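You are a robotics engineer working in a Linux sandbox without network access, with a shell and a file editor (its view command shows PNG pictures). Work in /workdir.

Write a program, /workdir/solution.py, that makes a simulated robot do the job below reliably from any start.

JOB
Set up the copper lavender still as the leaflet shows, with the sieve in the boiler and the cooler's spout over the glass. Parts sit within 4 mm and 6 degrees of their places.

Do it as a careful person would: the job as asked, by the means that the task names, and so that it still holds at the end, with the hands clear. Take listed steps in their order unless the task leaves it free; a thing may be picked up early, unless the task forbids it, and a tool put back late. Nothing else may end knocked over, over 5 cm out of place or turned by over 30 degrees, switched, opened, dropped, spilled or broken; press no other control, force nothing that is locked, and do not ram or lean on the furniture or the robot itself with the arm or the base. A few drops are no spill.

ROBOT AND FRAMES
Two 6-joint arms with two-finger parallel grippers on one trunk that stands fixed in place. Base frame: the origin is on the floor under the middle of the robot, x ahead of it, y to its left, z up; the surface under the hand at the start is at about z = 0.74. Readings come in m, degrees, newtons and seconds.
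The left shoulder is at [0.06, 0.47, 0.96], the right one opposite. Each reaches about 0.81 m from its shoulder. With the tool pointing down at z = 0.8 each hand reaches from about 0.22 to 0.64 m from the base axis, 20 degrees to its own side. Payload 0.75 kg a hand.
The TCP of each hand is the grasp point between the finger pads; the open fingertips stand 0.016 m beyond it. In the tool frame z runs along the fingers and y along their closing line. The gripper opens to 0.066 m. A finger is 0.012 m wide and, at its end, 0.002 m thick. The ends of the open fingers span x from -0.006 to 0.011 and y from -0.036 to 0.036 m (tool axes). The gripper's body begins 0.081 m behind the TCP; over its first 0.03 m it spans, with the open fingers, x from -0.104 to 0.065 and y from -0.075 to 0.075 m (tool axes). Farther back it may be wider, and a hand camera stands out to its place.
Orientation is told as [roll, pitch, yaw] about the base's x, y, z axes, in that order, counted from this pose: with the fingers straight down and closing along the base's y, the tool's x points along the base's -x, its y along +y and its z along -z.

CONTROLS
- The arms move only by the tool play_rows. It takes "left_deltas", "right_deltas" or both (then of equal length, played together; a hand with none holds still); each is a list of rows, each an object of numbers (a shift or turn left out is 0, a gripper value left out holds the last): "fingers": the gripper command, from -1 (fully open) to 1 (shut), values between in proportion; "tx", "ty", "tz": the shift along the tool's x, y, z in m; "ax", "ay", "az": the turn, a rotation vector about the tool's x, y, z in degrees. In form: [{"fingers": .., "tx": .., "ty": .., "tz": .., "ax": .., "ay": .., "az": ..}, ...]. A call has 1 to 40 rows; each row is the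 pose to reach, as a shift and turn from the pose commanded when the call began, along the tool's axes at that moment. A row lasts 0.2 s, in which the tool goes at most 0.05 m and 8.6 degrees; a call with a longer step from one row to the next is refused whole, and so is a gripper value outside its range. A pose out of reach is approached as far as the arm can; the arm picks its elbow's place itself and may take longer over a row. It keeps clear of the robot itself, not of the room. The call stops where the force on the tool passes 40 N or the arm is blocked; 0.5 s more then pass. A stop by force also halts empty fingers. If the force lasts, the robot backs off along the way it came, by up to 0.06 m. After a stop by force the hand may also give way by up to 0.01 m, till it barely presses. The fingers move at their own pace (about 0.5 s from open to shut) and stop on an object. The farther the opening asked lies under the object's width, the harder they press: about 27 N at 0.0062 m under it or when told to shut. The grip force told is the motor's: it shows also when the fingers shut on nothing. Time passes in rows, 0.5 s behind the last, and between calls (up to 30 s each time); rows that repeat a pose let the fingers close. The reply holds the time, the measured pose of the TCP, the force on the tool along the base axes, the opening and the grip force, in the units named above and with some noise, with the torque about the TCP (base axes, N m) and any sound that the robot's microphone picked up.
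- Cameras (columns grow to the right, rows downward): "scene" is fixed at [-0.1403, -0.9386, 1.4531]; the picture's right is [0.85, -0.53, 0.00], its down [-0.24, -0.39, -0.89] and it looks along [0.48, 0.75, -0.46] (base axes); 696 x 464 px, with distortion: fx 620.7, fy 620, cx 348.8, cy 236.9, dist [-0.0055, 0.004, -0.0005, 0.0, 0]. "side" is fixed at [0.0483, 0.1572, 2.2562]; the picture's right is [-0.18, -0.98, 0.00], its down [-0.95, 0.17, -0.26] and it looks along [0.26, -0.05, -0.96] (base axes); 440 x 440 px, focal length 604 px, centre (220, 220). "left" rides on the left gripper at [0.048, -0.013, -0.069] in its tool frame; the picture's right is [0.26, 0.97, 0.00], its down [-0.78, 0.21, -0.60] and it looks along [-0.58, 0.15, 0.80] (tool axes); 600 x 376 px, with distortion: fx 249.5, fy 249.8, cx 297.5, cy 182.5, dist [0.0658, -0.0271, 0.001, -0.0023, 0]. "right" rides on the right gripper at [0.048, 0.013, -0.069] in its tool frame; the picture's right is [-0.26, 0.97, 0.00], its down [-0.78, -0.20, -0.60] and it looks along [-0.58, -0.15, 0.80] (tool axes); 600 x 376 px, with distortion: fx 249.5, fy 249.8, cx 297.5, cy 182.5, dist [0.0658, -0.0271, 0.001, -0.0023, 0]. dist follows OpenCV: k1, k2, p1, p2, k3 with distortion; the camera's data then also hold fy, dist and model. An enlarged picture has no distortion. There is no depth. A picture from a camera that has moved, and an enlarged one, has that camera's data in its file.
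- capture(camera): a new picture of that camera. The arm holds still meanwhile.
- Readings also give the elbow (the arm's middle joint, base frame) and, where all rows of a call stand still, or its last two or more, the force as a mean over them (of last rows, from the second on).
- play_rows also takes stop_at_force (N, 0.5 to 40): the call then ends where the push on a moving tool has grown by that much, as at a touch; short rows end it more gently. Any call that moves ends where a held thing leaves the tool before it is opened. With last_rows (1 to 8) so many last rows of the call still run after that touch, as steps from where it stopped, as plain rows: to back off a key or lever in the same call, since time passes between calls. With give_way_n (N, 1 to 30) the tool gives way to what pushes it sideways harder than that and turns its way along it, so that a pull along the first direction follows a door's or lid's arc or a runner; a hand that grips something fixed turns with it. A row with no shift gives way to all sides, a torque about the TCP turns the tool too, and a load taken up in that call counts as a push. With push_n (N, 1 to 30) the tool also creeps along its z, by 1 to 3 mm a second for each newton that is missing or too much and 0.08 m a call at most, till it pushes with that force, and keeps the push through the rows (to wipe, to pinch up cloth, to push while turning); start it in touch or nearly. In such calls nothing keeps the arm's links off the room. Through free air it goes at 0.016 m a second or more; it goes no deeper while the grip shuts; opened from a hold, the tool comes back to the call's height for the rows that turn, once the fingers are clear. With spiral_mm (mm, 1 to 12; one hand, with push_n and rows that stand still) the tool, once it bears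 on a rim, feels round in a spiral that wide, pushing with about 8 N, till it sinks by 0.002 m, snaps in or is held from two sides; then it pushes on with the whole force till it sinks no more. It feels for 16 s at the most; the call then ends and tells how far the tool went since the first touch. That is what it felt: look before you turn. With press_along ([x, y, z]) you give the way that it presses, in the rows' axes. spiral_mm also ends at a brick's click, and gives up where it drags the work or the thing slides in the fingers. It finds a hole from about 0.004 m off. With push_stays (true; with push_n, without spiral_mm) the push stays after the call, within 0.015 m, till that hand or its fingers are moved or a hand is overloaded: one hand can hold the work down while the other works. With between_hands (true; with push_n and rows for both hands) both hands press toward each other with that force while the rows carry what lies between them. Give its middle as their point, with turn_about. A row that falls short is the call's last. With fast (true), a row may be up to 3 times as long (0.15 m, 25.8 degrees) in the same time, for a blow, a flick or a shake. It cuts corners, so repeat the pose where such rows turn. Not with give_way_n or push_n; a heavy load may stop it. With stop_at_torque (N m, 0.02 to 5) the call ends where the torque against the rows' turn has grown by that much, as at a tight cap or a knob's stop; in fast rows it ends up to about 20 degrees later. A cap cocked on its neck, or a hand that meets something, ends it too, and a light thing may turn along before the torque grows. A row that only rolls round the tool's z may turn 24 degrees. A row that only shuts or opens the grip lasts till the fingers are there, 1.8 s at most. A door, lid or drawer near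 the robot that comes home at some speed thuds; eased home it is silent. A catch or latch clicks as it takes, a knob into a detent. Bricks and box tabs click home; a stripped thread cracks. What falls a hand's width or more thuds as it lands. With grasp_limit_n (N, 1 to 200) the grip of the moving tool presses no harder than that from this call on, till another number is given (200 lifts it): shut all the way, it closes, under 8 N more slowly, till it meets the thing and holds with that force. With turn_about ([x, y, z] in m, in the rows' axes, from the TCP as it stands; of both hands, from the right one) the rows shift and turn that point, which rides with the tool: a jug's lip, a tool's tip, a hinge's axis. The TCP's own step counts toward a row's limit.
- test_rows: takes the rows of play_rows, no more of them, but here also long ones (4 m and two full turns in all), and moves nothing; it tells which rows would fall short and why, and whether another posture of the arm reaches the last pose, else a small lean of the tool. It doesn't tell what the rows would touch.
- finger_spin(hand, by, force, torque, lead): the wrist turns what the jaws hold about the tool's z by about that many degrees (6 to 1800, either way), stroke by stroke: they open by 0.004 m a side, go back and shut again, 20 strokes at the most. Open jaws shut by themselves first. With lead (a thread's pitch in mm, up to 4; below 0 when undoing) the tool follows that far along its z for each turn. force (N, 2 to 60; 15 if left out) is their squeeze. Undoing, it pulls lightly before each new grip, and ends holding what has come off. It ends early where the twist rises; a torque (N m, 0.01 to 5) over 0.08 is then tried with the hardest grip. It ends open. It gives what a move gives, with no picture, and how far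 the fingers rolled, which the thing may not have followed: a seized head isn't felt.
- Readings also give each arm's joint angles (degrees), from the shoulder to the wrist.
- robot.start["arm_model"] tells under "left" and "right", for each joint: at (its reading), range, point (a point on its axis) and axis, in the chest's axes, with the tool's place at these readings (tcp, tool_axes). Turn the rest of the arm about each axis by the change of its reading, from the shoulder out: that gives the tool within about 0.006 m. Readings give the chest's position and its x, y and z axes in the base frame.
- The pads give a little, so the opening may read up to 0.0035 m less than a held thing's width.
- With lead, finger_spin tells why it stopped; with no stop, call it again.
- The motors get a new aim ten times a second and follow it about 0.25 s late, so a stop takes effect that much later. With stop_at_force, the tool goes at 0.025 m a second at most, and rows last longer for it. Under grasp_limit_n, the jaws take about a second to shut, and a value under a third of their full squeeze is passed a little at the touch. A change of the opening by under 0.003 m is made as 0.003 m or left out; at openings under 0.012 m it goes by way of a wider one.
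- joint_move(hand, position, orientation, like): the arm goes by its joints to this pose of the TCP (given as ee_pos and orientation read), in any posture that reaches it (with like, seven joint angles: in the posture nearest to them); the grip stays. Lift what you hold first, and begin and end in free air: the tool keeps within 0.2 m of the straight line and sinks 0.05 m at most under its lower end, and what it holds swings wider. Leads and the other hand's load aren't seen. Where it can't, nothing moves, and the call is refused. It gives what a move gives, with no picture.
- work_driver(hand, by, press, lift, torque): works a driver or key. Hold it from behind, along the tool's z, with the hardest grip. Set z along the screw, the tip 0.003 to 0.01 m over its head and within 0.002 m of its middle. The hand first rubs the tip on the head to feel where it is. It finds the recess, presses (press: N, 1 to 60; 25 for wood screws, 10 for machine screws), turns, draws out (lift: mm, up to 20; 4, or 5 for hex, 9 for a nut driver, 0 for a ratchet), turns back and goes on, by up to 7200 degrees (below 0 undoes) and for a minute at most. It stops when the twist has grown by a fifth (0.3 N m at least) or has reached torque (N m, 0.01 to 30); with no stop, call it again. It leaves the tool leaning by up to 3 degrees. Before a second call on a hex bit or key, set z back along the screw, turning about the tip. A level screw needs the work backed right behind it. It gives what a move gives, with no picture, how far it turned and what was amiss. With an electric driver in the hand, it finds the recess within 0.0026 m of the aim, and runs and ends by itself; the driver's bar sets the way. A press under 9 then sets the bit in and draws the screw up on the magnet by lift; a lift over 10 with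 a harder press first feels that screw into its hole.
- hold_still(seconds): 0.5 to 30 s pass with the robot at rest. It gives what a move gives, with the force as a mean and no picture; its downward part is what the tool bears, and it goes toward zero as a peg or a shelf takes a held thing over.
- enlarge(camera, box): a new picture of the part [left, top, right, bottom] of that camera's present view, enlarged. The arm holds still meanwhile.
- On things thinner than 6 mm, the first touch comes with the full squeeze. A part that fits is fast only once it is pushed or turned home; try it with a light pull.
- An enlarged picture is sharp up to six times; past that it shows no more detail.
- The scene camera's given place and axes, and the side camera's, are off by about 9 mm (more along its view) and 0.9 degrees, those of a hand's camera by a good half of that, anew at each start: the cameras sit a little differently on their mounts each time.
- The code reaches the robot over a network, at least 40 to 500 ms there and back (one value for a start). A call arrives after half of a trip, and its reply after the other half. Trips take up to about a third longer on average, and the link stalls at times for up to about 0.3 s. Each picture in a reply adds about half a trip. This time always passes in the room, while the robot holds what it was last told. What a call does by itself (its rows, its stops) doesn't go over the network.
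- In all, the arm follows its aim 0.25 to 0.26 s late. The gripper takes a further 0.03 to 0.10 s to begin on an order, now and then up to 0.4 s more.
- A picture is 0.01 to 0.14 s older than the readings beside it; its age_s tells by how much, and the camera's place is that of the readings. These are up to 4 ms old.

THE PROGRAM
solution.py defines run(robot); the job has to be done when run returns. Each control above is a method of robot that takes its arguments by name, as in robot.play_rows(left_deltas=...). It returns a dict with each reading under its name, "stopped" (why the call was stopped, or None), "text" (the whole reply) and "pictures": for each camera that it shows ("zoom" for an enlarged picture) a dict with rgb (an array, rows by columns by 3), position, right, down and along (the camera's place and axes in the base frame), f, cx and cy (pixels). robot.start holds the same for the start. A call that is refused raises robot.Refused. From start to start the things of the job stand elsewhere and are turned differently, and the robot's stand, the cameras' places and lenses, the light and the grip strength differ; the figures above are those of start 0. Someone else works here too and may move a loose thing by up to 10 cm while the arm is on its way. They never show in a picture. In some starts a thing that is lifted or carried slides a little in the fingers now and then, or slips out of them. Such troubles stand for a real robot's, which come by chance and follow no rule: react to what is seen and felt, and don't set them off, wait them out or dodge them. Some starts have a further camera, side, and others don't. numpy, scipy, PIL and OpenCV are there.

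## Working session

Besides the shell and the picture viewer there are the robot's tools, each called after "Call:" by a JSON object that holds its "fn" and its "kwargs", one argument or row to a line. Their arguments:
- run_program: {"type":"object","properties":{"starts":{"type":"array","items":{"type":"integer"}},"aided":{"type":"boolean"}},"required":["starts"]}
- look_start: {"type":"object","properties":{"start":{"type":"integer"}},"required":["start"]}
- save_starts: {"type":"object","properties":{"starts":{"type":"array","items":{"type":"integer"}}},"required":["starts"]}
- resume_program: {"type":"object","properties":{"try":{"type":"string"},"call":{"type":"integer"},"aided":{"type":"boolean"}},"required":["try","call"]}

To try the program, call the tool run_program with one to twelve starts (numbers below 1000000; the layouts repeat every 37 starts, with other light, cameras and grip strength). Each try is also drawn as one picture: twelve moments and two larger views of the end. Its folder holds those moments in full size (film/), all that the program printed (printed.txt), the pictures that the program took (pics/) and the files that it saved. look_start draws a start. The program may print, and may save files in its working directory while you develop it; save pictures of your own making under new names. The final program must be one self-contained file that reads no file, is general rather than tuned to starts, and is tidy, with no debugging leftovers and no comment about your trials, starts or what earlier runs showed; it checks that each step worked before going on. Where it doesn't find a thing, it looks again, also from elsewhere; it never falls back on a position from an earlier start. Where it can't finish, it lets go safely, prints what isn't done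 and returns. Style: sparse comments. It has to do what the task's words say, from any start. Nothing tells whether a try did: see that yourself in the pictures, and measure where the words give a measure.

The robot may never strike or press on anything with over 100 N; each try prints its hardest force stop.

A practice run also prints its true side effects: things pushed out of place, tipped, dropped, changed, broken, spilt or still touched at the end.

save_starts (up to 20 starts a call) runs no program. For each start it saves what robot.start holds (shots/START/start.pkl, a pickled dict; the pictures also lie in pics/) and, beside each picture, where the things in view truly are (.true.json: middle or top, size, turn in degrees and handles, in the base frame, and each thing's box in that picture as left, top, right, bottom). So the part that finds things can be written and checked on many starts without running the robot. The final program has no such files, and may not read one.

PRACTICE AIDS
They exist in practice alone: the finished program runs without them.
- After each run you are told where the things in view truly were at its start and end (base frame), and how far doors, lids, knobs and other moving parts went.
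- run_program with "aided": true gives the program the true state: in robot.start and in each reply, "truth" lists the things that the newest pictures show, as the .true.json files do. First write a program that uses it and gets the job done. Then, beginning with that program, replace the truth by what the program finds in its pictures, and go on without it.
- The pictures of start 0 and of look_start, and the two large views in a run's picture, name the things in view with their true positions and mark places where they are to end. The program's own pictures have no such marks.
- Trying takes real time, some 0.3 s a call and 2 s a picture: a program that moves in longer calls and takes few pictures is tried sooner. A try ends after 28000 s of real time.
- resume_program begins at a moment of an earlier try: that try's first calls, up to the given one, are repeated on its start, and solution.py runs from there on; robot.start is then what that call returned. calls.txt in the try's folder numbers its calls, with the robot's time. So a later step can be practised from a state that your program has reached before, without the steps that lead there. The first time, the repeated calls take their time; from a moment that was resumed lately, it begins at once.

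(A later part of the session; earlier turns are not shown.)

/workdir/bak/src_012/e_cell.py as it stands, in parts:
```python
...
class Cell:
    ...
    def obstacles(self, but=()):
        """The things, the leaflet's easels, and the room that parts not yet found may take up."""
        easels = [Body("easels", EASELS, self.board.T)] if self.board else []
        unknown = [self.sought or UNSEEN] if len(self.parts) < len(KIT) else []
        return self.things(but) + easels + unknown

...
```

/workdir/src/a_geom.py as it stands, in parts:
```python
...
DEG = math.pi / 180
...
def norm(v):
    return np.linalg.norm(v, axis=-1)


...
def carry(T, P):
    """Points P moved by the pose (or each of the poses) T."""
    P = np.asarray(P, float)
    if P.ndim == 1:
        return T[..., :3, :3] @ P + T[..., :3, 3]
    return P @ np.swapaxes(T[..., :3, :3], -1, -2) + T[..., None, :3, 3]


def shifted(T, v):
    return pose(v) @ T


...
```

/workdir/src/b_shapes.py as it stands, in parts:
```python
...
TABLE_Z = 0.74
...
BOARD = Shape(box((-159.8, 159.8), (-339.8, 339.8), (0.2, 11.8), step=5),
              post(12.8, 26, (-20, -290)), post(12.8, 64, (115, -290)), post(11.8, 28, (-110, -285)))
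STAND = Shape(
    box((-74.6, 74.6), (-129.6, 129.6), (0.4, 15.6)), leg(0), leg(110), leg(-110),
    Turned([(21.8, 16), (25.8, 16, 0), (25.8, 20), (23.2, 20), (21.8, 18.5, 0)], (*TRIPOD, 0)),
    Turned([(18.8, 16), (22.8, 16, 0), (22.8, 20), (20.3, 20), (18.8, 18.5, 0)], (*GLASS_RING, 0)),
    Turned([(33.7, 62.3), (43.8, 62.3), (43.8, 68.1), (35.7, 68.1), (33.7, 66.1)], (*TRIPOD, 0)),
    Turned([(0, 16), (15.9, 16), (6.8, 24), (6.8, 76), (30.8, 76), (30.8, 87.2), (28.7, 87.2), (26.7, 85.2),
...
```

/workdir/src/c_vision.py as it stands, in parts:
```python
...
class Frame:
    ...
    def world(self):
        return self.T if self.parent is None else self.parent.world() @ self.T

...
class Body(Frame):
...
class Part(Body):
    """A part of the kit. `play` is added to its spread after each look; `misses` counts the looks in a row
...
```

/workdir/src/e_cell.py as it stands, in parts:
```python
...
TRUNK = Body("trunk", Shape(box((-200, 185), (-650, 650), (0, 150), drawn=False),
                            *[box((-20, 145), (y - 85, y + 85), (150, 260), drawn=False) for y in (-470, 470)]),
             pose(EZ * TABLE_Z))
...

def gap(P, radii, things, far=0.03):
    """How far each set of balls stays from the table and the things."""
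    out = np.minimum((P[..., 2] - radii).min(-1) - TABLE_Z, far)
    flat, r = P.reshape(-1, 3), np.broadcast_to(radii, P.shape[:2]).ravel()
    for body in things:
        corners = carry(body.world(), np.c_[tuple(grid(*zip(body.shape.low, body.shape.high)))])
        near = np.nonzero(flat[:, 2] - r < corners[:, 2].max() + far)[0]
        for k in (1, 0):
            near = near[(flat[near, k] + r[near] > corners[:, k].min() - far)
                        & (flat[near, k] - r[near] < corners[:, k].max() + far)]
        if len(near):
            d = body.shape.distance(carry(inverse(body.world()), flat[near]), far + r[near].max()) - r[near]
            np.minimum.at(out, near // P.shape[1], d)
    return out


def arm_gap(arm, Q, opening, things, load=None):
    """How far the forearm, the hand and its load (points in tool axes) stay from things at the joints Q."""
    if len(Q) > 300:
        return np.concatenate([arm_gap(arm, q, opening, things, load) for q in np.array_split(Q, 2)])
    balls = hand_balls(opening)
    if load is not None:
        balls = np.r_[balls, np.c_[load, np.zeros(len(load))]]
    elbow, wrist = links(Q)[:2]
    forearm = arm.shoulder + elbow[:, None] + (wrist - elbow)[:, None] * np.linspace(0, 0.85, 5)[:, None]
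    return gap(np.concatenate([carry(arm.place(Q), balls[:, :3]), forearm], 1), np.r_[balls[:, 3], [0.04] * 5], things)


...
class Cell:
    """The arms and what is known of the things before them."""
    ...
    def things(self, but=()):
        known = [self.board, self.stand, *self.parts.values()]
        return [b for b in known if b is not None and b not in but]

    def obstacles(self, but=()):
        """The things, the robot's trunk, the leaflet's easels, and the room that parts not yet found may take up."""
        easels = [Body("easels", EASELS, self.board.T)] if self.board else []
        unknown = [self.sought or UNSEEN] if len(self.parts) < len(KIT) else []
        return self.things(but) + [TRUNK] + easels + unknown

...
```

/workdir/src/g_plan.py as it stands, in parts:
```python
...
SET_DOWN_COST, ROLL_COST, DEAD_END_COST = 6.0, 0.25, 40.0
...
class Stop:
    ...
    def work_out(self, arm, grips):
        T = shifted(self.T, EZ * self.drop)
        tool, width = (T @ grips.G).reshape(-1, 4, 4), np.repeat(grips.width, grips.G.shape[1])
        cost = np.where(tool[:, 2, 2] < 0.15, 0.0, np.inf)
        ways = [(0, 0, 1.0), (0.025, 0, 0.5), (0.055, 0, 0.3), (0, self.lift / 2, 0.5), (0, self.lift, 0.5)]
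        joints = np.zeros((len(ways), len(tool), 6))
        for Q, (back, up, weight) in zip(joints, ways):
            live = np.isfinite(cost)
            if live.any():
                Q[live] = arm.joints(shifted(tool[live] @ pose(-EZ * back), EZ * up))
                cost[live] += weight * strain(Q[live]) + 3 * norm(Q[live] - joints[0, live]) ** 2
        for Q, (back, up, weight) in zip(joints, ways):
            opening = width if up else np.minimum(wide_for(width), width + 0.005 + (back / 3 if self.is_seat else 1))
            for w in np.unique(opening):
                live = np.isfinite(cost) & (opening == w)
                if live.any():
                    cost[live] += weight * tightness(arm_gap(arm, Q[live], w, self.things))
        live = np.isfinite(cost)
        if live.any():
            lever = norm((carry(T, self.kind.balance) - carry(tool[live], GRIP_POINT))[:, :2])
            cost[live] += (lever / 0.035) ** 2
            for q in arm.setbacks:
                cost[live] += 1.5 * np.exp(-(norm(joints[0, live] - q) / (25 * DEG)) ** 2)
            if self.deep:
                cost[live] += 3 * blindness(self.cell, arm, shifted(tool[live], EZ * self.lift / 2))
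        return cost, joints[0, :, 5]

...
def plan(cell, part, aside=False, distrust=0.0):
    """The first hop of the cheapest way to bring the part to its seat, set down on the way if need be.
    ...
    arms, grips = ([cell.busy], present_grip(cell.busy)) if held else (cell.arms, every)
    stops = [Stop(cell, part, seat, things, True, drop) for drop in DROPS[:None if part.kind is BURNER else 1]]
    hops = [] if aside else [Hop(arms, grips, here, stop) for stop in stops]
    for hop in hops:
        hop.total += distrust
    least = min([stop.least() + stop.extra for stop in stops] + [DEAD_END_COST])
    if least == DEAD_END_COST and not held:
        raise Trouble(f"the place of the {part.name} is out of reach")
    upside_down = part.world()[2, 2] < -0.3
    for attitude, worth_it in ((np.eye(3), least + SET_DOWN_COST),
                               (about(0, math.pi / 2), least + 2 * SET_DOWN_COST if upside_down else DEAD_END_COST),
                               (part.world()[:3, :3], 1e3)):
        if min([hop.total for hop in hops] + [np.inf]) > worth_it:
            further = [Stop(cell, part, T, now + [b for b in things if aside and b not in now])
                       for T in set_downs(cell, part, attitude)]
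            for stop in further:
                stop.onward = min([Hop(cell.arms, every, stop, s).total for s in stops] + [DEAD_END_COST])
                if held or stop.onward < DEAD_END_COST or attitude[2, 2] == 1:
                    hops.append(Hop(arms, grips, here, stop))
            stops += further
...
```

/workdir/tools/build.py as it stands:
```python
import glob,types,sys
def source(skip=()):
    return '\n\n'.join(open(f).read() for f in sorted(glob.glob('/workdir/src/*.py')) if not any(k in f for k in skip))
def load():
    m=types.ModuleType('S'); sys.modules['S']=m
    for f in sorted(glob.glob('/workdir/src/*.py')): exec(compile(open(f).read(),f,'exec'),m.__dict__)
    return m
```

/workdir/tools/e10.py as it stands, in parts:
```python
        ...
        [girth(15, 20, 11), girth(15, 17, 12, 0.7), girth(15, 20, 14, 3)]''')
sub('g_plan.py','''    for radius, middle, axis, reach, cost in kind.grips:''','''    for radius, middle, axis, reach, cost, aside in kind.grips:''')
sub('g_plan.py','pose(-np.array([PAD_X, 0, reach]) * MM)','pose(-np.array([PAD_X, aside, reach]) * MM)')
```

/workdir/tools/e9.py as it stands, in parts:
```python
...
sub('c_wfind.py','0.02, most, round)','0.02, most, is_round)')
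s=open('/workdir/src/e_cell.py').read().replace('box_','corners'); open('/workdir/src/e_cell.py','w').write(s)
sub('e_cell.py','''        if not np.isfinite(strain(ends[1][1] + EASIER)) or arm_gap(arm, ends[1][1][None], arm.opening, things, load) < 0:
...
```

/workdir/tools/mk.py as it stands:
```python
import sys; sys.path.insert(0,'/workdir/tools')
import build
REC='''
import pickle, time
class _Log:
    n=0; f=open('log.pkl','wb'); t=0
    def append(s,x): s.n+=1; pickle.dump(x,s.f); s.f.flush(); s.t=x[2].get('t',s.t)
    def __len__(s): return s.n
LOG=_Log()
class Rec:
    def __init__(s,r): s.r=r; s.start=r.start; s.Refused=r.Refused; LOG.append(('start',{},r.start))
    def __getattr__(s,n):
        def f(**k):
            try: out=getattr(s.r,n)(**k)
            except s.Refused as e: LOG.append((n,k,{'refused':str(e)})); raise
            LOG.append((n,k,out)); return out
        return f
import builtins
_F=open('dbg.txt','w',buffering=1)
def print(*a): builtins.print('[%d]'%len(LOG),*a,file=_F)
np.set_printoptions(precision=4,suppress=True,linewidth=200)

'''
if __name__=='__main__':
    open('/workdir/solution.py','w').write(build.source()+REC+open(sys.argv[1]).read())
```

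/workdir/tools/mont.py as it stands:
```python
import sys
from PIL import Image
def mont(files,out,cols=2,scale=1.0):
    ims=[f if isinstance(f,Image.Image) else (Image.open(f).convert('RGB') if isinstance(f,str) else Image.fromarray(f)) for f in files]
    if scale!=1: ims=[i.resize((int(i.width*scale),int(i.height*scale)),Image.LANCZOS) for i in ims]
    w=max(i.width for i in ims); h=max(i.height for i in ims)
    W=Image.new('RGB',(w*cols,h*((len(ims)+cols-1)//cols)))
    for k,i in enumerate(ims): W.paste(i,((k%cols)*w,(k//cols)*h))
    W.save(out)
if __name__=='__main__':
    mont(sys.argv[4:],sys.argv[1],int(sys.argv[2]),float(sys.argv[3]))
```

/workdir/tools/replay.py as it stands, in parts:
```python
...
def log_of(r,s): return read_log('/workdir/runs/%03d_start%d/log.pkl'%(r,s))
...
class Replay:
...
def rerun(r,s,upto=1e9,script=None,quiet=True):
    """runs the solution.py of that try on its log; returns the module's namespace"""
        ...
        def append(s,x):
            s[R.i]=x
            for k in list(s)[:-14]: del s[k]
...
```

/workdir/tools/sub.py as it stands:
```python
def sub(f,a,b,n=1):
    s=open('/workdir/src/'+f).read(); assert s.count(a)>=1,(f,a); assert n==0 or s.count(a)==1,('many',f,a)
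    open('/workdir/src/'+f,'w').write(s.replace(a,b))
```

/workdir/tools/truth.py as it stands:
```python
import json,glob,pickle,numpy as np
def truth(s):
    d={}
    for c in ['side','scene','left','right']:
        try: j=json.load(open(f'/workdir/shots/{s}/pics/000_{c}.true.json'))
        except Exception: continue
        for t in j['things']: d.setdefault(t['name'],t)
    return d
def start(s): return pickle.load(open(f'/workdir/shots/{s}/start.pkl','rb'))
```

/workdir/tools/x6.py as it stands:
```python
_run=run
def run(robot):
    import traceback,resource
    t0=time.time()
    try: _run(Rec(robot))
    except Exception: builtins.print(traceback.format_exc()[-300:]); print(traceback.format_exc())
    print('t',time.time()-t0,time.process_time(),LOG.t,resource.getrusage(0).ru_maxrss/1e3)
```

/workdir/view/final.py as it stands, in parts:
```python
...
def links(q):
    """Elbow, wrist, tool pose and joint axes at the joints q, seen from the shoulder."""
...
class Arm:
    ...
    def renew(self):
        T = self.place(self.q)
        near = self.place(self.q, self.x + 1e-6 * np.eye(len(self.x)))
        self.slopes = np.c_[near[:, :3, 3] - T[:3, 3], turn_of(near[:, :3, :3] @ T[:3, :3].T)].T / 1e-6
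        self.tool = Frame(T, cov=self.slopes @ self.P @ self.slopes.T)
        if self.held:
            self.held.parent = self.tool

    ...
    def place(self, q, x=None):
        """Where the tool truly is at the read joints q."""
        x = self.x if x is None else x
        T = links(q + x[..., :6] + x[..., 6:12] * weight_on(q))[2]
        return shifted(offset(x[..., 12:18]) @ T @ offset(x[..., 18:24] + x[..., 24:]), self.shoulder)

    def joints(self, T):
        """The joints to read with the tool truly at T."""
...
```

```bash
cd /workdir/tools; cp -r ../src ../bak/src_021; cat replay.py; python - <<'E'
from sub import sub
sub('e_cell.py','''def gap(P, radii, things, far=0.03):
    """How far each set of balls stays from the table and the things."""
    out = np.minimum((P[..., 2] - radii).min(-1) - TABLE_Z, far)''','''def gap(P, radii, things, floor=TABLE_Z, far=0.03):
    """How far each set of balls stays from the floor and the things."""
    out = np.minimum((P[..., 2] - radii).min(-1) - floor, far)''')
sub('e_cell.py','''    """How far the forearm, the hand and its load (points in tool axes) stay from things at the joints Q."""''',
'''    """How far the forearm, the hand and its load (points in tool axes) stay from things at the joints Q,
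    and from the trunk, which the robot guards by its plain readings."""''')
sub('e_cell.py','''    elbow, wrist = links(Q)[:2]
    forearm = arm.shoulder + elbow[:, None] + (wrist - elbow)[:, None] * np.linspace(0, 0.85, 5)[:, None]
    return gap(np.concatenate([carry(arm.place(Q), balls[:, :3]), forearm], 1), np.r_[balls[:, 3], [0.04] * 5], things)
''','''    elbow, wrist, read, _ = links(Q)
    forearm = arm.shoulder + elbow[:, None] + (wrist - elbow)[:, None] * np.linspace(0, 0.85, 5)[:, None]
    P = np.concatenate([carry(arm.place(Q), balls[:, :3]), forearm], 1)
    return np.minimum(gap(P, np.r_[balls[:, 3], [0.04] * 5], things),
                      gap(carry(shifted(read, arm.shoulder), balls[:, :3]), balls[:, 3], [TRUNK], floor=0))
''')
sub('e_cell.py','''"""The things, the robot's trunk, the leaflet's easels, and the room that parts not yet found may take up."""''','''"""The things, the leaflet's easels, and the room that parts not yet found may take up."""''')
sub('e_cell.py','''self.things(but) + [TRUNK] + easels''','''self.things(but) + easels''')
E
python mk.py x6.py; ls
```

```text
from dev import *
import S
def read_log(run):
    out=[]; f=open(glob.glob(f'/workdir/runs/*{run}/log.pkl')[-1] if not os.path.exists(run) else run,'rb')
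    while True:
        try: out.append(pickle.load(f))
        except EOFError: return out
def log_of(r,s): return read_log('/workdir/runs/%03d_start%d/log.pkl'%(r,s))
class Done(BaseException): pass
class Replay:
    class Refused(Exception): pass
    def __init__(s,L,upto=1e9): s.L=L; s.i=1; s.start=L[0][2]; s.upto=upto
    def __getattr__(s,n):
        def f(**k):
            if s.i>=min(len(s.L),s.upto): raise Done('end')
            m,kk,r=s.L[s.i]
            if m!=n: raise Done(f'diverged at {s.i}: {n} vs {m}')
            s.i+=1
            if 'refused' in r: raise s.Refused(r['refused'])
            return r
        return f
def pics(L,idx,out='../view/a.png',cols=2,scale=1):
    ims=[]
    for i in idx:
        im=list(L[i][2]['pictures'].values())[0]['rgb'].copy(); cv2.putText(im,str(i),(4,16),0,.6,(0,0,0),3); cv2.putText(im,str(i),(4,16),0,.6,(255,255,255),1); ims.append(im)
    mont(ims,out,cols,scale)
def shots(L,a,b): return [i for i in range(a,min(b+1,len(L))) if L[i][0] in('capture','enlarge')]
if __name__=='__main__':
    r,s,a,b=map(int,sys.argv[1:5]); L=log_of(r,s); idx=shots(L,a,b)
    if len(sys.argv)>5: idx=[i for i in idx if L[i][0]=='capture']
    pics(L,idx,cols=3 if len(idx)>4 else 2,scale=.7 if len(idx)>4 else 1)
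    for i in range(a,min(b+1,len(L))):
        n,k,x=L[i]
        if 't' in x and n=='play_rows':
            h=list(k)[0].split('_')[0]; print(i,h,len(k[h+'_deltas']),'t',x['t'],'w',x[h+'_gripper_width'],'F',x[h+'_grasp_force'],x[h+'_contact_force'],x['stopped'] or '',[l for l in x['text'].split('\n') if 'sound' in l.lower()])
def commands(L):
    """absolute commanded poses for each play_rows call"""
    C={}; out={}
    for i,(n,k,r) in enumerate(L):
        if n=='joint_move' and 'refused' not in r: C[k['hand']]=pose(k['position'],Rotation.from_euler('xyz',k['orientation'],degrees=True).as_matrix()@FINGERS_DOWN)
        if n=='play_rows':
            h=list(k)[0].split('_')[0]; out[i]=np.array([C[h]@pose([d['tx'],d['ty'],d['tz']],turn(np.array([d['ax'],d['ay'],d['az']])*DEG)) for d in k[h+'_deltas']]); C[h]=out[i][-1]
    return out
def rerun(r,s,upto=1e9,script=None,quiet=True):
    """runs the solution.py of that try on its log; returns the module's namespace"""
    L=log_of(r,s); src=open('/workdir/runs/%03d_start%d/solution.py'%(r,s)).read() if script is None else script
    ns={'__name__':'x'}; here=os.getcwd(); os.chdir('/tmp'); exec(compile(src,'solution.py','exec'),ns); os.chdir(here)
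    R=Replay(L,upto); ns['Rec']=lambda r:r; ns['print']=(lambda *a:None) if quiet else (lambda *a:print('[%d]'%R.i,*a)); ns['KEEP']=True
    class Seen(dict):
        def append(s,x):
            s[R.i]=x
            for k in list(s)[:-14]: del s[k]
    ns['SEEN']=Seen(); C=ns['Cell']; init=C.__init__
    def init2(self,robot): ns['cell']=self; init(self,robot)
    C.__init__=init2
    try: ns['run'](R)
    except Done as e: print(e)
    return ns
def show(ns,keys,which=(0,1),out='../view/a.png',cols=2,scale=1):
    ims=[overlay(v,ns['SEEN'][k][1],1,label=str(k)) for k in keys for j,v in enumerate(ns['SEEN'][k][0]) if j in which]
    mont(ims,out,cols,scale)
b1.py
build.py
cal1.py
cal2.py
cal3.py
dev.py
drops.py
e1.py
e10.py
e11.py
e9.py
errmodel.py
ev.sh
f1.py
f2.py
f3.py
fake.py
final.py
fing.py
g1.py
g2.py
g3.py
g4.py
g5.py
handdata.py
head0.py
hp.pkl
hp2.pkl
kin0.py
l1.py
l2.py
l3.py
l4.py
lf.py
m1.pkl
m1.py
m2.py
mc.py
mc2.py
mc3.py
mk.py
modelfit.py
mont.py
n1.py
n2.py
n3.py
n4.py
n5.py
names.py
neckt.py
o1.py
o2.py
o3.py
plant.py
r1.py
r2.py
reach.py
replay.py
s1.py
s2.py
spec0.py
spec1.py
spec2.py
spec3.py
sub.py
surv.py
t1.py
t2.py
t3.py
truth.py
twt.py
witt.py
x1.py
x2.py
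x3.py
x4.py
x5.py
x6.py
x7.py
x8.py
zooms.py
```

```bash
cd /workdir/tools; export OMP_NUM_THREADS=1 OPENBLAS_NUM_THREADS=1; cat dev.py | head -30; cat > o4.py <<'E'
from replay import *
ns=rerun(20,221,136)
c=ns['cell']
st=dict(board=c.board.T,stand=c.stand.T,parts={n:(p.T,p.seated) for n,p in c.parts.items()},arms=[(a.x,a.q,a.mount.T) for a in c.arms])
pickle.dump(st,open('st221.pkl','wb'))
E
time python o4.py; cat > o5.py <<'E'
from replay import *
import S
st=pickle.load(open('st221.pkl','rb'))
L=log_of(20,221)
c=Cell(Replay(L))
c.board=Body('board',BOARD,st['board']); c.stand=Body('stand',STAND,st['stand'])
for n,(T,s) in st['parts'].items(): c.parts[n]=Part(n,T); c.parts[n].seated=s
for a,(x,q,m) in zip(c.arms,st['arms']): a.x=x; a.q=q; a.mount.T=m; a.renew()
p=c.parts['collecting glass']
print(p.T.round(3), c.arms[0].x[12:15])
for k in range(6):
    t=time.time(); h=plan(c,p); print('%.1fs'%(time.time()-t), (h.arm.joints(p.T@h.grip)/DEG).round())
    h.arm.setbacks.append(h.arm.joints(p.T@h.grip))
E
python o5.py
```

```text
import sys,pickle,time,glob,os
sys.path.insert(0,'/workdir/tools')
import build; S=build.load()
from S import *
from truth import truth,start
from mont import mont
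np.set_printoptions(precision=4,suppress=True,linewidth=170)
def overlay(view,edges,scale=2,crop=None,label=None):
    im=cv2.resize(view.rgb,None,fx=scale,fy=scale,interpolation=cv2.INTER_CUBIC)
    for e in edges:
        if e.view is not view or not e.count: continue
        for uv,s in zip(e.uv,e.support()):
            c=(0,255,0) if s>0.35 else ((0,255,255) if s>0.12 else (0,0,255))
            cv2.circle(im,tuple(np.round(((uv+0.5)*scale-0.5)*16).astype(int)),14,c,-1,cv2.LINE_AA,4)
    if crop is not None:
        uv=np.concatenate([e.uv for e in edges if e.view is view and e.count and (crop is True or e.body is crop)])
        c=(uv.max(0)+uv.min(0))/2*scale; h=(uv.max(0)-uv.min(0)).max()*scale*0.56+6
        im=cv2.warpAffine(im,np.array([[2*h/440,0,c[0]-h],[0,2*h/440,c[1]-h]]),(440,440),flags=cv2.INTER_LINEAR|cv2.WARP_INVERSE_MAP)
    if label: cv2.putText(im,label,(4,16),0,0.5,(0,0,0),3); cv2.putText(im,label,(4,16),0,0.5,(255,255,255),1)
    return im
def ray(view,uv):
    xy=cv2.undistortPoints(np.array([[uv]],float),np.array([[view.f[0],0,view.c[0]],[0,view.f[1],view.c[1]],[0,0,1]]),view.dist)[0,0]
    W=view.frame.world(); return W[:3,3],unit(W[:3,:3]@np.r_[xy,1])
def on_z(view,uv,z):
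    o,d=ray(view,uv); return o+d*(z-o[2])/d[2]
def tri(*pairs):
    A=np.zeros((3,3));b=np.zeros(3)
    for v,uv in pairs:
        o,d=ray(v,uv); M=np.eye(3)-np.outer(d,d); A+=M; b+=M@o
    return np.linalg.solve(A,b)
end
[[-0.009 -0.085 -0.996  0.38 ]
 [ 0.002  0.996 -0.085 -0.493]
 [ 1.    -0.003 -0.009  0.759]
 [ 0.     0.     0.     1.   ]] [ 0.0255 -0.0286 -0.0006]
plan collecting glass  right set down [ 0.32 -0.02  0.76] tilt 90 cost 7.6 width 36 tilts 1u 0o drop 0.0 [139. -10.] [ 77. -32.]
8.0s [ -5.  14. 139.   3.  27. -10.]
plan collecting glass  right set down [ 0.33 -0.1   0.76] tilt 90 cost 8.1 width 36 tilts 25o 25o drop 0.0 [119.  -7.] [ 73. -28.]
7.7s [ -4.  28. 119.   1.  58.  -7.]
plan collecting glass  right set down [ 0.32 -0.02  0.76] tilt 90 cost 9.2 width 36 tilts 10u 0o drop 0.0 [138. -35.] [ 77. -32.]
7.6s [-13.  16. 138.  23.  30. -35.]
plan collecting glass  right set down [ 0.46 -0.69  0.76] tilt 90 cost 9.3 width 36 tilts 34o 35o drop 0.0 [111.  -7.] [ 87. -40.]
7.6s [ -4.  34. 111.   1.  70.  -7.]
plan collecting glass  right set down [ 0.32 -0.02  0.76] tilt 90 cost 9.3 width 36 tilts 10o 0o drop 0.0 [139. 146.] [ 79. 148.]
7.5s [-13.  15. 139.  22.  30. 146.]
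plan collecting glass  right set down [ 0.32 -0.02  0.76] tilt 90 cost 9.4 width 36 tilts 10u 0o drop 0.0 [139.  17.] [ 77. -32.]
7.5s [  3.  15. 139. -19.  28.  17.]
real	0m40.684s
user	0m40.327s
sys	0m0.326s
```

```bash
cd /workdir/runs; grep -H "set down" 0{1[2-9],20}_*/dbg.txt | grep -v "tilt 0 " | cut -c1-200; echo; grep -H "plan " 0{1[5-9],20}_*/dbg.txt | awk '{for(i=1;i<=NF;i++) if($i=="cost" && $(i+1)>10) print}' | grep -v start221 | cut -c1-190
```

```text
012_start15/dbg.txt:[129] plan collecting glass  right set down [ 0.3  -0.07  0.76] tilt 90 cost 8.4 width 36 tilts 40o 50u drop 0.0 [115.  56.] [ 83. 135.]
015_start15/dbg.txt:[434] plan thermometer  right set down [ 0.51 -0.53  0.75] tilt 90 cost 12.1 width 30 tilts 41o 50u drop 0.0 [120. -25.] [  70. -129.]
015_start3/dbg.txt:[503] plan swan neck held right set down [ 0.44 -0.61  0.74] tilt 1 cost 11.2 width 12 tilts 46o 46o drop 0.0 [ 62. -34.] [124.  39.]
015_start36/dbg.txt:[147] plan collecting glass  right set down [ 0.32 -0.02  0.76] tilt 90 cost 7.8 width 36 tilts 3u 0o drop 0.0 [138.  -3.] [ 77. -33.]
015_start36/dbg.txt:[579] plan thermometer  right set down [ 0.51 -0.44  0.77] tilt 90 cost 12.3 width 30 tilts 40o 50u drop 0.0 [109. -49.] [  97. -142.]
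015_start7/dbg.txt:[94] plan collecting glass  right set down [0.33 0.02 0.76] tilt 90 cost 8.5 width 36 tilts 4u 0o drop 0.0 [100.  55.] [ 70. -31.]
016_start9/dbg.txt:[91] plan collecting glass  left set down [ 0.33 -0.01  0.76] tilt 90 cost 8.2 width 36 tilts 1u 0o drop 0.0 [ 85. -55.] [63. 32.]
018_start28/dbg.txt:[92] plan collecting glass  left set down [0.32 0.04 0.76] tilt 90 cost 8.1 width 36 tilts 4o 0o drop 0.0 [ 63. 121.] [70. 33.]
018_start31/dbg.txt:[453] plan thermometer  right set down [0.33 0.09 0.75] tilt 90 cost 13.3 width 30 tilts 41o 50u drop 0.0 [108. -26.] [  75. -100.]
018_start73/dbg.txt:[167] plan collecting glass  right set down [ 0.32 -0.02  0.76] tilt 90 cost 8.3 width 36 tilts 5u 0o drop 0.0 [139.   3.] [ 77. -33.]
019_start110/dbg.txt:[134] plan collecting glass  right set down [ 0.33 -0.01  0.76] tilt 90 cost 7.7 width 36 tilts 1u 0o drop 0.0 [139.  -6.] [ 77. -35.]
020_start213/dbg.txt:[121] plan collecting glass  left set down [0.32 0.05 0.76] tilt 90 cost 8.2 width 36 tilts 5o 0o drop 0.0 [ 65. 122.] [70. 33.]
020_start225/dbg.txt:[125] plan spirit burner  right set down [ 0.53 -0.51  0.76] tilt 90 cost 17.6 width 42 tilts 32u 20o drop 0.0 [83. 70.] [ 80. -28.]
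020_start229/dbg.txt:[95] plan collecting glass  right set down [0.33 0.02 0.76] tilt 90 cost 8.5 width 36 tilts 4u 0o drop 0.0 [106.  47.] [ 70. -31.]
020_start229/dbg.txt:[111] plan collecting glass held right set down [0.34 0.06 0.76] tilt 90 cost 7.1 width 31 tilts 4u 20o drop 0.0 [106.  48.] [67. -9.]
020_start253/dbg.txt:[419] plan thermometer  right set down [ 0.33 -0.01  0.75] tilt 90 cost 13.3 width 30 tilts 40o 50u drop 0.0 [117. -30.] [  97. -131.]

015_start11/dbg.txt:[235] plan spirit burner  left seat cost 10.1 width 5 tilts 24o 30o drop 0.003 [117. -42.] [  46. -142.]
015_start11/dbg.txt:[259] plan spirit burner  left seat cost 10.4 width 5 tilts 28u 30u drop 0.0 [119. 141.] [45.  7.]
015_start11/dbg.txt:[280] plan spirit burner  left seat cost 10.4 width 5 tilts 30o 30o drop 0.003 [86. -1.] [  46. -142.]
015_start11/dbg.txt:[304] plan spirit burner  left seat cost 11.0 width 5 tilts 49u 30u drop 0.0 [ 103. -162.] [44. -9.]
015_start11/dbg.txt:[325] plan spirit burner  left seat cost 10.8 width 5 tilts 30o 30o drop 0.003 [122. -33.] [  46. -142.]
015_start11/dbg.txt:[347] plan spirit burner  left seat cost 10.4 width 5 tilts 48u 30u drop 0.0 [ 134. -139.] [44. -9.]
015_start11/dbg.txt:[367] plan spirit burner  left seat cost 10.1 width 5 tilts 48u 30u drop 0.0 [ 115. -145.] [44. -9.]
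015_start11/dbg.txt:[381] plan spirit burner held left set down [0.36 0.14 0.74] tilt 0 cost 15.6 width 4 tilts 48u 30u drop 0.0 [ 116. -142.] [  79. -143.]
015_start15/dbg.txt:[54] plan spirit burner  right seat cost 10.4 width 5 tilts 35u 35u drop 0.003 [45. -1.] [60. -1.]
015_start15/dbg.txt:[434] plan thermometer  right set down [ 0.51 -0.53  0.75] tilt 90 cost 12.1 width 30 tilts 41o 50u drop 0.0 [120. -25.] [  70. -129.]
015_start27/dbg.txt:[107] plan spirit burner  right seat cost 10.6 width 5 tilts 40u 40u drop 0.009 [73. 36.] [51.  1.]
015_start3/dbg.txt:[503] plan swan neck held right set down [ 0.44 -0.61  0.74] tilt 1 cost 11.2 width 12 tilts 46o 46o drop 0.0 [ 62. -34.] [124.  39.]
015_start34/dbg.txt:[54] plan spirit burner  right seat cost 12.9 width 5 tilts 40u 40u drop 0.009 [ 42. -13.] [ 55. -14.]
015_start36/dbg.txt:[579] plan thermometer  right set down [ 0.51 -0.44  0.77] tilt 90 cost 12.3 width 30 tilts 40o 50u drop 0.0 [109. -49.] [  97. -142.]
016_start13/dbg.txt:[562] plan swan neck  right set down [ 0.52 -0.31  0.75] tilt 0 cost 14.2 width 12 tilts 45u 46u drop 0.0 [ 53. -50.] [65. 46.]
017_start1/dbg.txt:[452] plan swan neck  right set down [ 0.55 -0.36  0.75] tilt 0 cost 27.1 width 12 tilts 23o 70u drop 0.0 [ 81. -56.] [  85. -143.]
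017_start20/dbg.txt:[54] plan spirit burner  left seat cost 10.8 width 5 tilts 35u 35u drop 0.003 [106. -93.] [43. -4.]
017_start21/dbg.txt:[55] plan spirit burner  left seat cost 12.1 width 5 tilts 35u 35u drop 0.003 [38. -1.] [63. -2.]
017_start21/dbg.txt:[79] plan spirit burner  left seat cost 12.4 width 5 tilts 40u 40u drop 0.009 [ 43. -40.] [ 65. -51.]
018_start31/dbg.txt:[453] plan thermometer  right set down [0.33 0.09 0.75] tilt 90 cost 13.3 width 30 tilts 41o 50u drop 0.0 [108. -26.] [  75. -100.]
018_start35/dbg.txt:[54] plan spirit burner  left seat cost 15.8 width 5 tilts 50o 50o drop 0.019 [77. 69.] [ 46. 146.]
018_start53/dbg.txt:[157] plan spirit burner  left seat cost 15.4 width 5 tilts 40u 50o drop 0.019 [ 91. 109.] [ 47. 132.]
018_start53/dbg.txt:[177] plan spirit burner held left seat cost 12.7 width 5 tilts 48o 45o drop 0.012 [ 42. 144.] [ 42. 163.]
019_start101/dbg.txt:[80] plan spirit burner  right seat cost 10.6 width 5 tilts 40u 40u drop 0.009 [74. 28.] [51.  1.]
020_start205/dbg.txt:[54] plan spirit burner  left seat cost 11.0 width 5 tilts 40u 40u drop 0.009 [100. 111.] [51. 17.]
020_start205/dbg.txt:[75] plan spirit burner  left seat cost 11.0 width 5 tilts 40u 40u drop 0.009 [  95. -111.] [ 49. -26.]
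020_start225/dbg.txt:[125] plan spirit burner  right set down [ 0.53 -0.51  0.76] tilt 90 cost 17.6 width 42 tilts 32u 20o drop 0.0 [83. 70.] [ 80. -28.]
020_start225/dbg.txt:[154] plan spirit burner  right seat cost 10.3 width 5 tilts 56u 35o drop 0.006 [ 127. -151.] [  57. -131.]
020_start225/dbg.txt:[546] plan swan neck  right set down [ 0.55 -0.4   0.75] tilt 0 cost 24.0 width 12 tilts 12o 70u drop 0.0 [ 88. -72.] [  81. -142.]
020_start229/dbg.txt:[376] plan column  left seat cost 10.8 width 56 tilts 33o 95o drop 0.0 [101.  18.] [ 75. -36.]
020_start253/dbg.txt:[419] plan thermometer  right set down [ 0.33 -0.01  0.75] tilt 90 cost 13.3 width 30 tilts 40o 50u drop 0.0 [117. -30.] [  97. -131.]
```

```bash
cd /workdir/tools; export OMP_NUM_THREADS=1 OPENBLAS_NUM_THREADS=1; python - <<'E'
from sub import sub
sub('g_plan.py','''                cost[live] += 1.5 * np.exp(-(norm(joints[0, live] - q) / (25 * DEG)) ** 2)
''','''                apart = norm(joints[0, live] - q) / DEG
                cost[live] += 1.5 * (np.exp(-(apart / 25) ** 2) + np.exp(-(apart / 8) ** 2))
''')
sub('g_plan.py','''    upside_down = part.world()[2, 2] < -0.3
''','''    upside_down, lying = part.world()[2, 2] < -0.3, not held and abs(part.T[2, 2]) < 0.3
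''')
sub('g_plan.py','''(part.world()[:3, :3], 1e3)):''','''(part.world()[:3, :3], least + 1.5 * SET_DOWN_COST if lying else 1e3)):''')
E
python mk.py x6.py; python o5.py; nproc; (seq 0 36 | xargs -P 4 -n 3 python plant.py > /tmp/plant.txt 2>&1); grep -c . /tmp/plant.txt; grep "FAIL\|Error\|HEMMED\|set down" /tmp/plant.txt | sort -n | cut -c1-170
```

```text
[[-0.009 -0.085 -0.996  0.38 ]
 [ 0.002  0.996 -0.085 -0.493]
 [ 1.    -0.003 -0.009  0.759]
 [ 0.     0.     0.     1.   ]] [ 0.0255 -0.0286 -0.0006]
plan collecting glass  right set down [ 0.32 -0.02  0.76] tilt 90 cost 7.6 width 36 tilts 1u 0o drop 0.0 [139. -10.] [ 77. -32.]
8.1s [ -5.  14. 139.   3.  27. -10.]
plan collecting glass  right set down [ 0.33 -0.1   0.76] tilt 90 cost 8.1 width 36 tilts 25o 25o drop 0.0 [119.  -7.] [ 73. -28.]
8.0s [ -4.  28. 119.   1.  58.  -7.]
plan collecting glass  right set down [ 0.32 -0.02  0.76] tilt 90 cost 9.2 width 36 tilts 10u 0o drop 0.0 [138. -35.] [ 77. -32.]
13.8s [-13.  16. 138.  23.  30. -35.]
plan collecting glass  right set down [ 0.32 -0.02  0.76] tilt 90 cost 9.3 width 36 tilts 10o 0o drop 0.0 [139. 146.] [ 79. 148.]
14.2s [-13.  15. 139.  22.  30. 146.]
plan collecting glass  right set down [ 0.31 -0.11  0.76] tilt 91 cost 9.3 width 36 tilts 34o 34o drop 0.0 [111.  -7.] [ 80. -46.]
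14.6s [ -4.  34. 111.   1.  70.  -7.]
plan collecting glass  right set down [ 0.32 -0.02  0.76] tilt 90 cost 9.4 width 36 tilts 10u 0o drop 0.0 [139.  17.] [ 77. -32.]
14.5s [  3.  15. 139. -19.  28.  17.]
1
428
4 cooler  right set down [ 0.34 -0.01  0.74] tilt 0 cost 7.5 width 52 tilts 20o 20o drop 0.0 [ 57. 127.] [64. 74.]
7 cooler  right set down [ 0.34 -0.09  0.74] tilt 0 cost 7.8 width 52 tilts 22o 70u drop 0.0 [ 107. -139.] [  89. -140.]
8 cooler  right set down [ 0.34 -0.01  0.74] tilt 0 cost 7.9 width 52 tilts 20u 20u drop 0.0 [ 63. -14.] [  64. -106.]
9 cooler  right set down [ 0.52 -0.36  0.74] tilt 0 cost 8.3 width 52 tilts 40u 40u drop 0.0 [60. 32.] [ 72. 130.]
11 cooler  right set down [ 0.52 -0.43  0.74] tilt 0 cost 7.8 width 52 tilts 20o 20o drop 0.0 [  53. -131.] [ 81. -49.]
13 cooler  right set down [ 0.52 -0.52  0.74] tilt 0 cost 7.4 width 52 tilts 20o 20o drop 0.0 [  56. -129.] [ 73. -36.]
15 thermometer  right set down [ 0.51 -0.51  0.75] tilt 90 cost 12.6 width 30 tilts 40o 50u drop 0.0 [116. -26.] [  83. -137.]
16 HEMMED cooling coil
16 cooling coil  right set down [ 0.51 -0.54  0.74] tilt 0 cost 7.9 width 22 tilts 50o 50o drop 0.0 [ 60. 115.] [94. 50.]
20 cooler  right set down [ 0.32 -0.18  0.74] tilt 0 cost 7.6 width 52 tilts 50o 50o drop 0.0 [ 95. -66.] [ 83. -33.]
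23 cooler  right set down [ 0.52 -0.52  0.74] tilt 0 cost 7.5 width 52 tilts 20o 20o drop 0.0 [  58. -129.] [ 70. -28.]
26 cooler  right set down [0.34 0.   0.74] tilt 0 cost 10.5 width 52 tilts 40u 40u drop 0.0 [ 39. -30.] [  73. -108.]
29 cooler  right set down [ 0.52 -0.51  0.74] tilt 0 cost 9.1 width 52 tilts 40u 40u drop 0.0 [ 53. -46.] [ 122. -120.]
31 thermometer  right set down [0.33 0.09 0.75] tilt 90 cost 12.3 width 30 tilts 40o 50u drop 0.0 [117. -28.] [  80. -107.]
33 cooler  right set down [ 0.52 -0.46  0.74] tilt 0 cost 8.0 width 52 tilts 40o 40o drop 0.0 [  65. -109.] [ 72. -44.]
34 boiler  left set down [0.38 0.   0.74] tilt 0 cost 8.1 width 56 tilts 65u 65u drop 0.0 [ 74. 129.] [ 84. 129.]
34 column  left set down [0.38 0.   0.74] tilt 0 cost 9.6 width 56 tilts 45u 45u drop 0.0 [51. 40.] [ 80. 108.]
34 sieve  left set down [0.38 0.   0.74] tilt 0 cost 7.2 width 13 tilts 10o 10o drop 0.0 [100. 121.] [ 65. 127.]
36 HEMMED cooling coil
36 boiler  left set down [ 0.33 -0.1   0.74] tilt 0 cost 8.1 width 56 tilts 50o 50o drop 0.0 [  56. -129.] [ 78. -79.]
36 cooling coil  right set down [0.45 0.   0.75] tilt 0 cost 7.1 width 22 tilts 35u 35u drop 0.0 [56.  1.] [81.  1.]
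```

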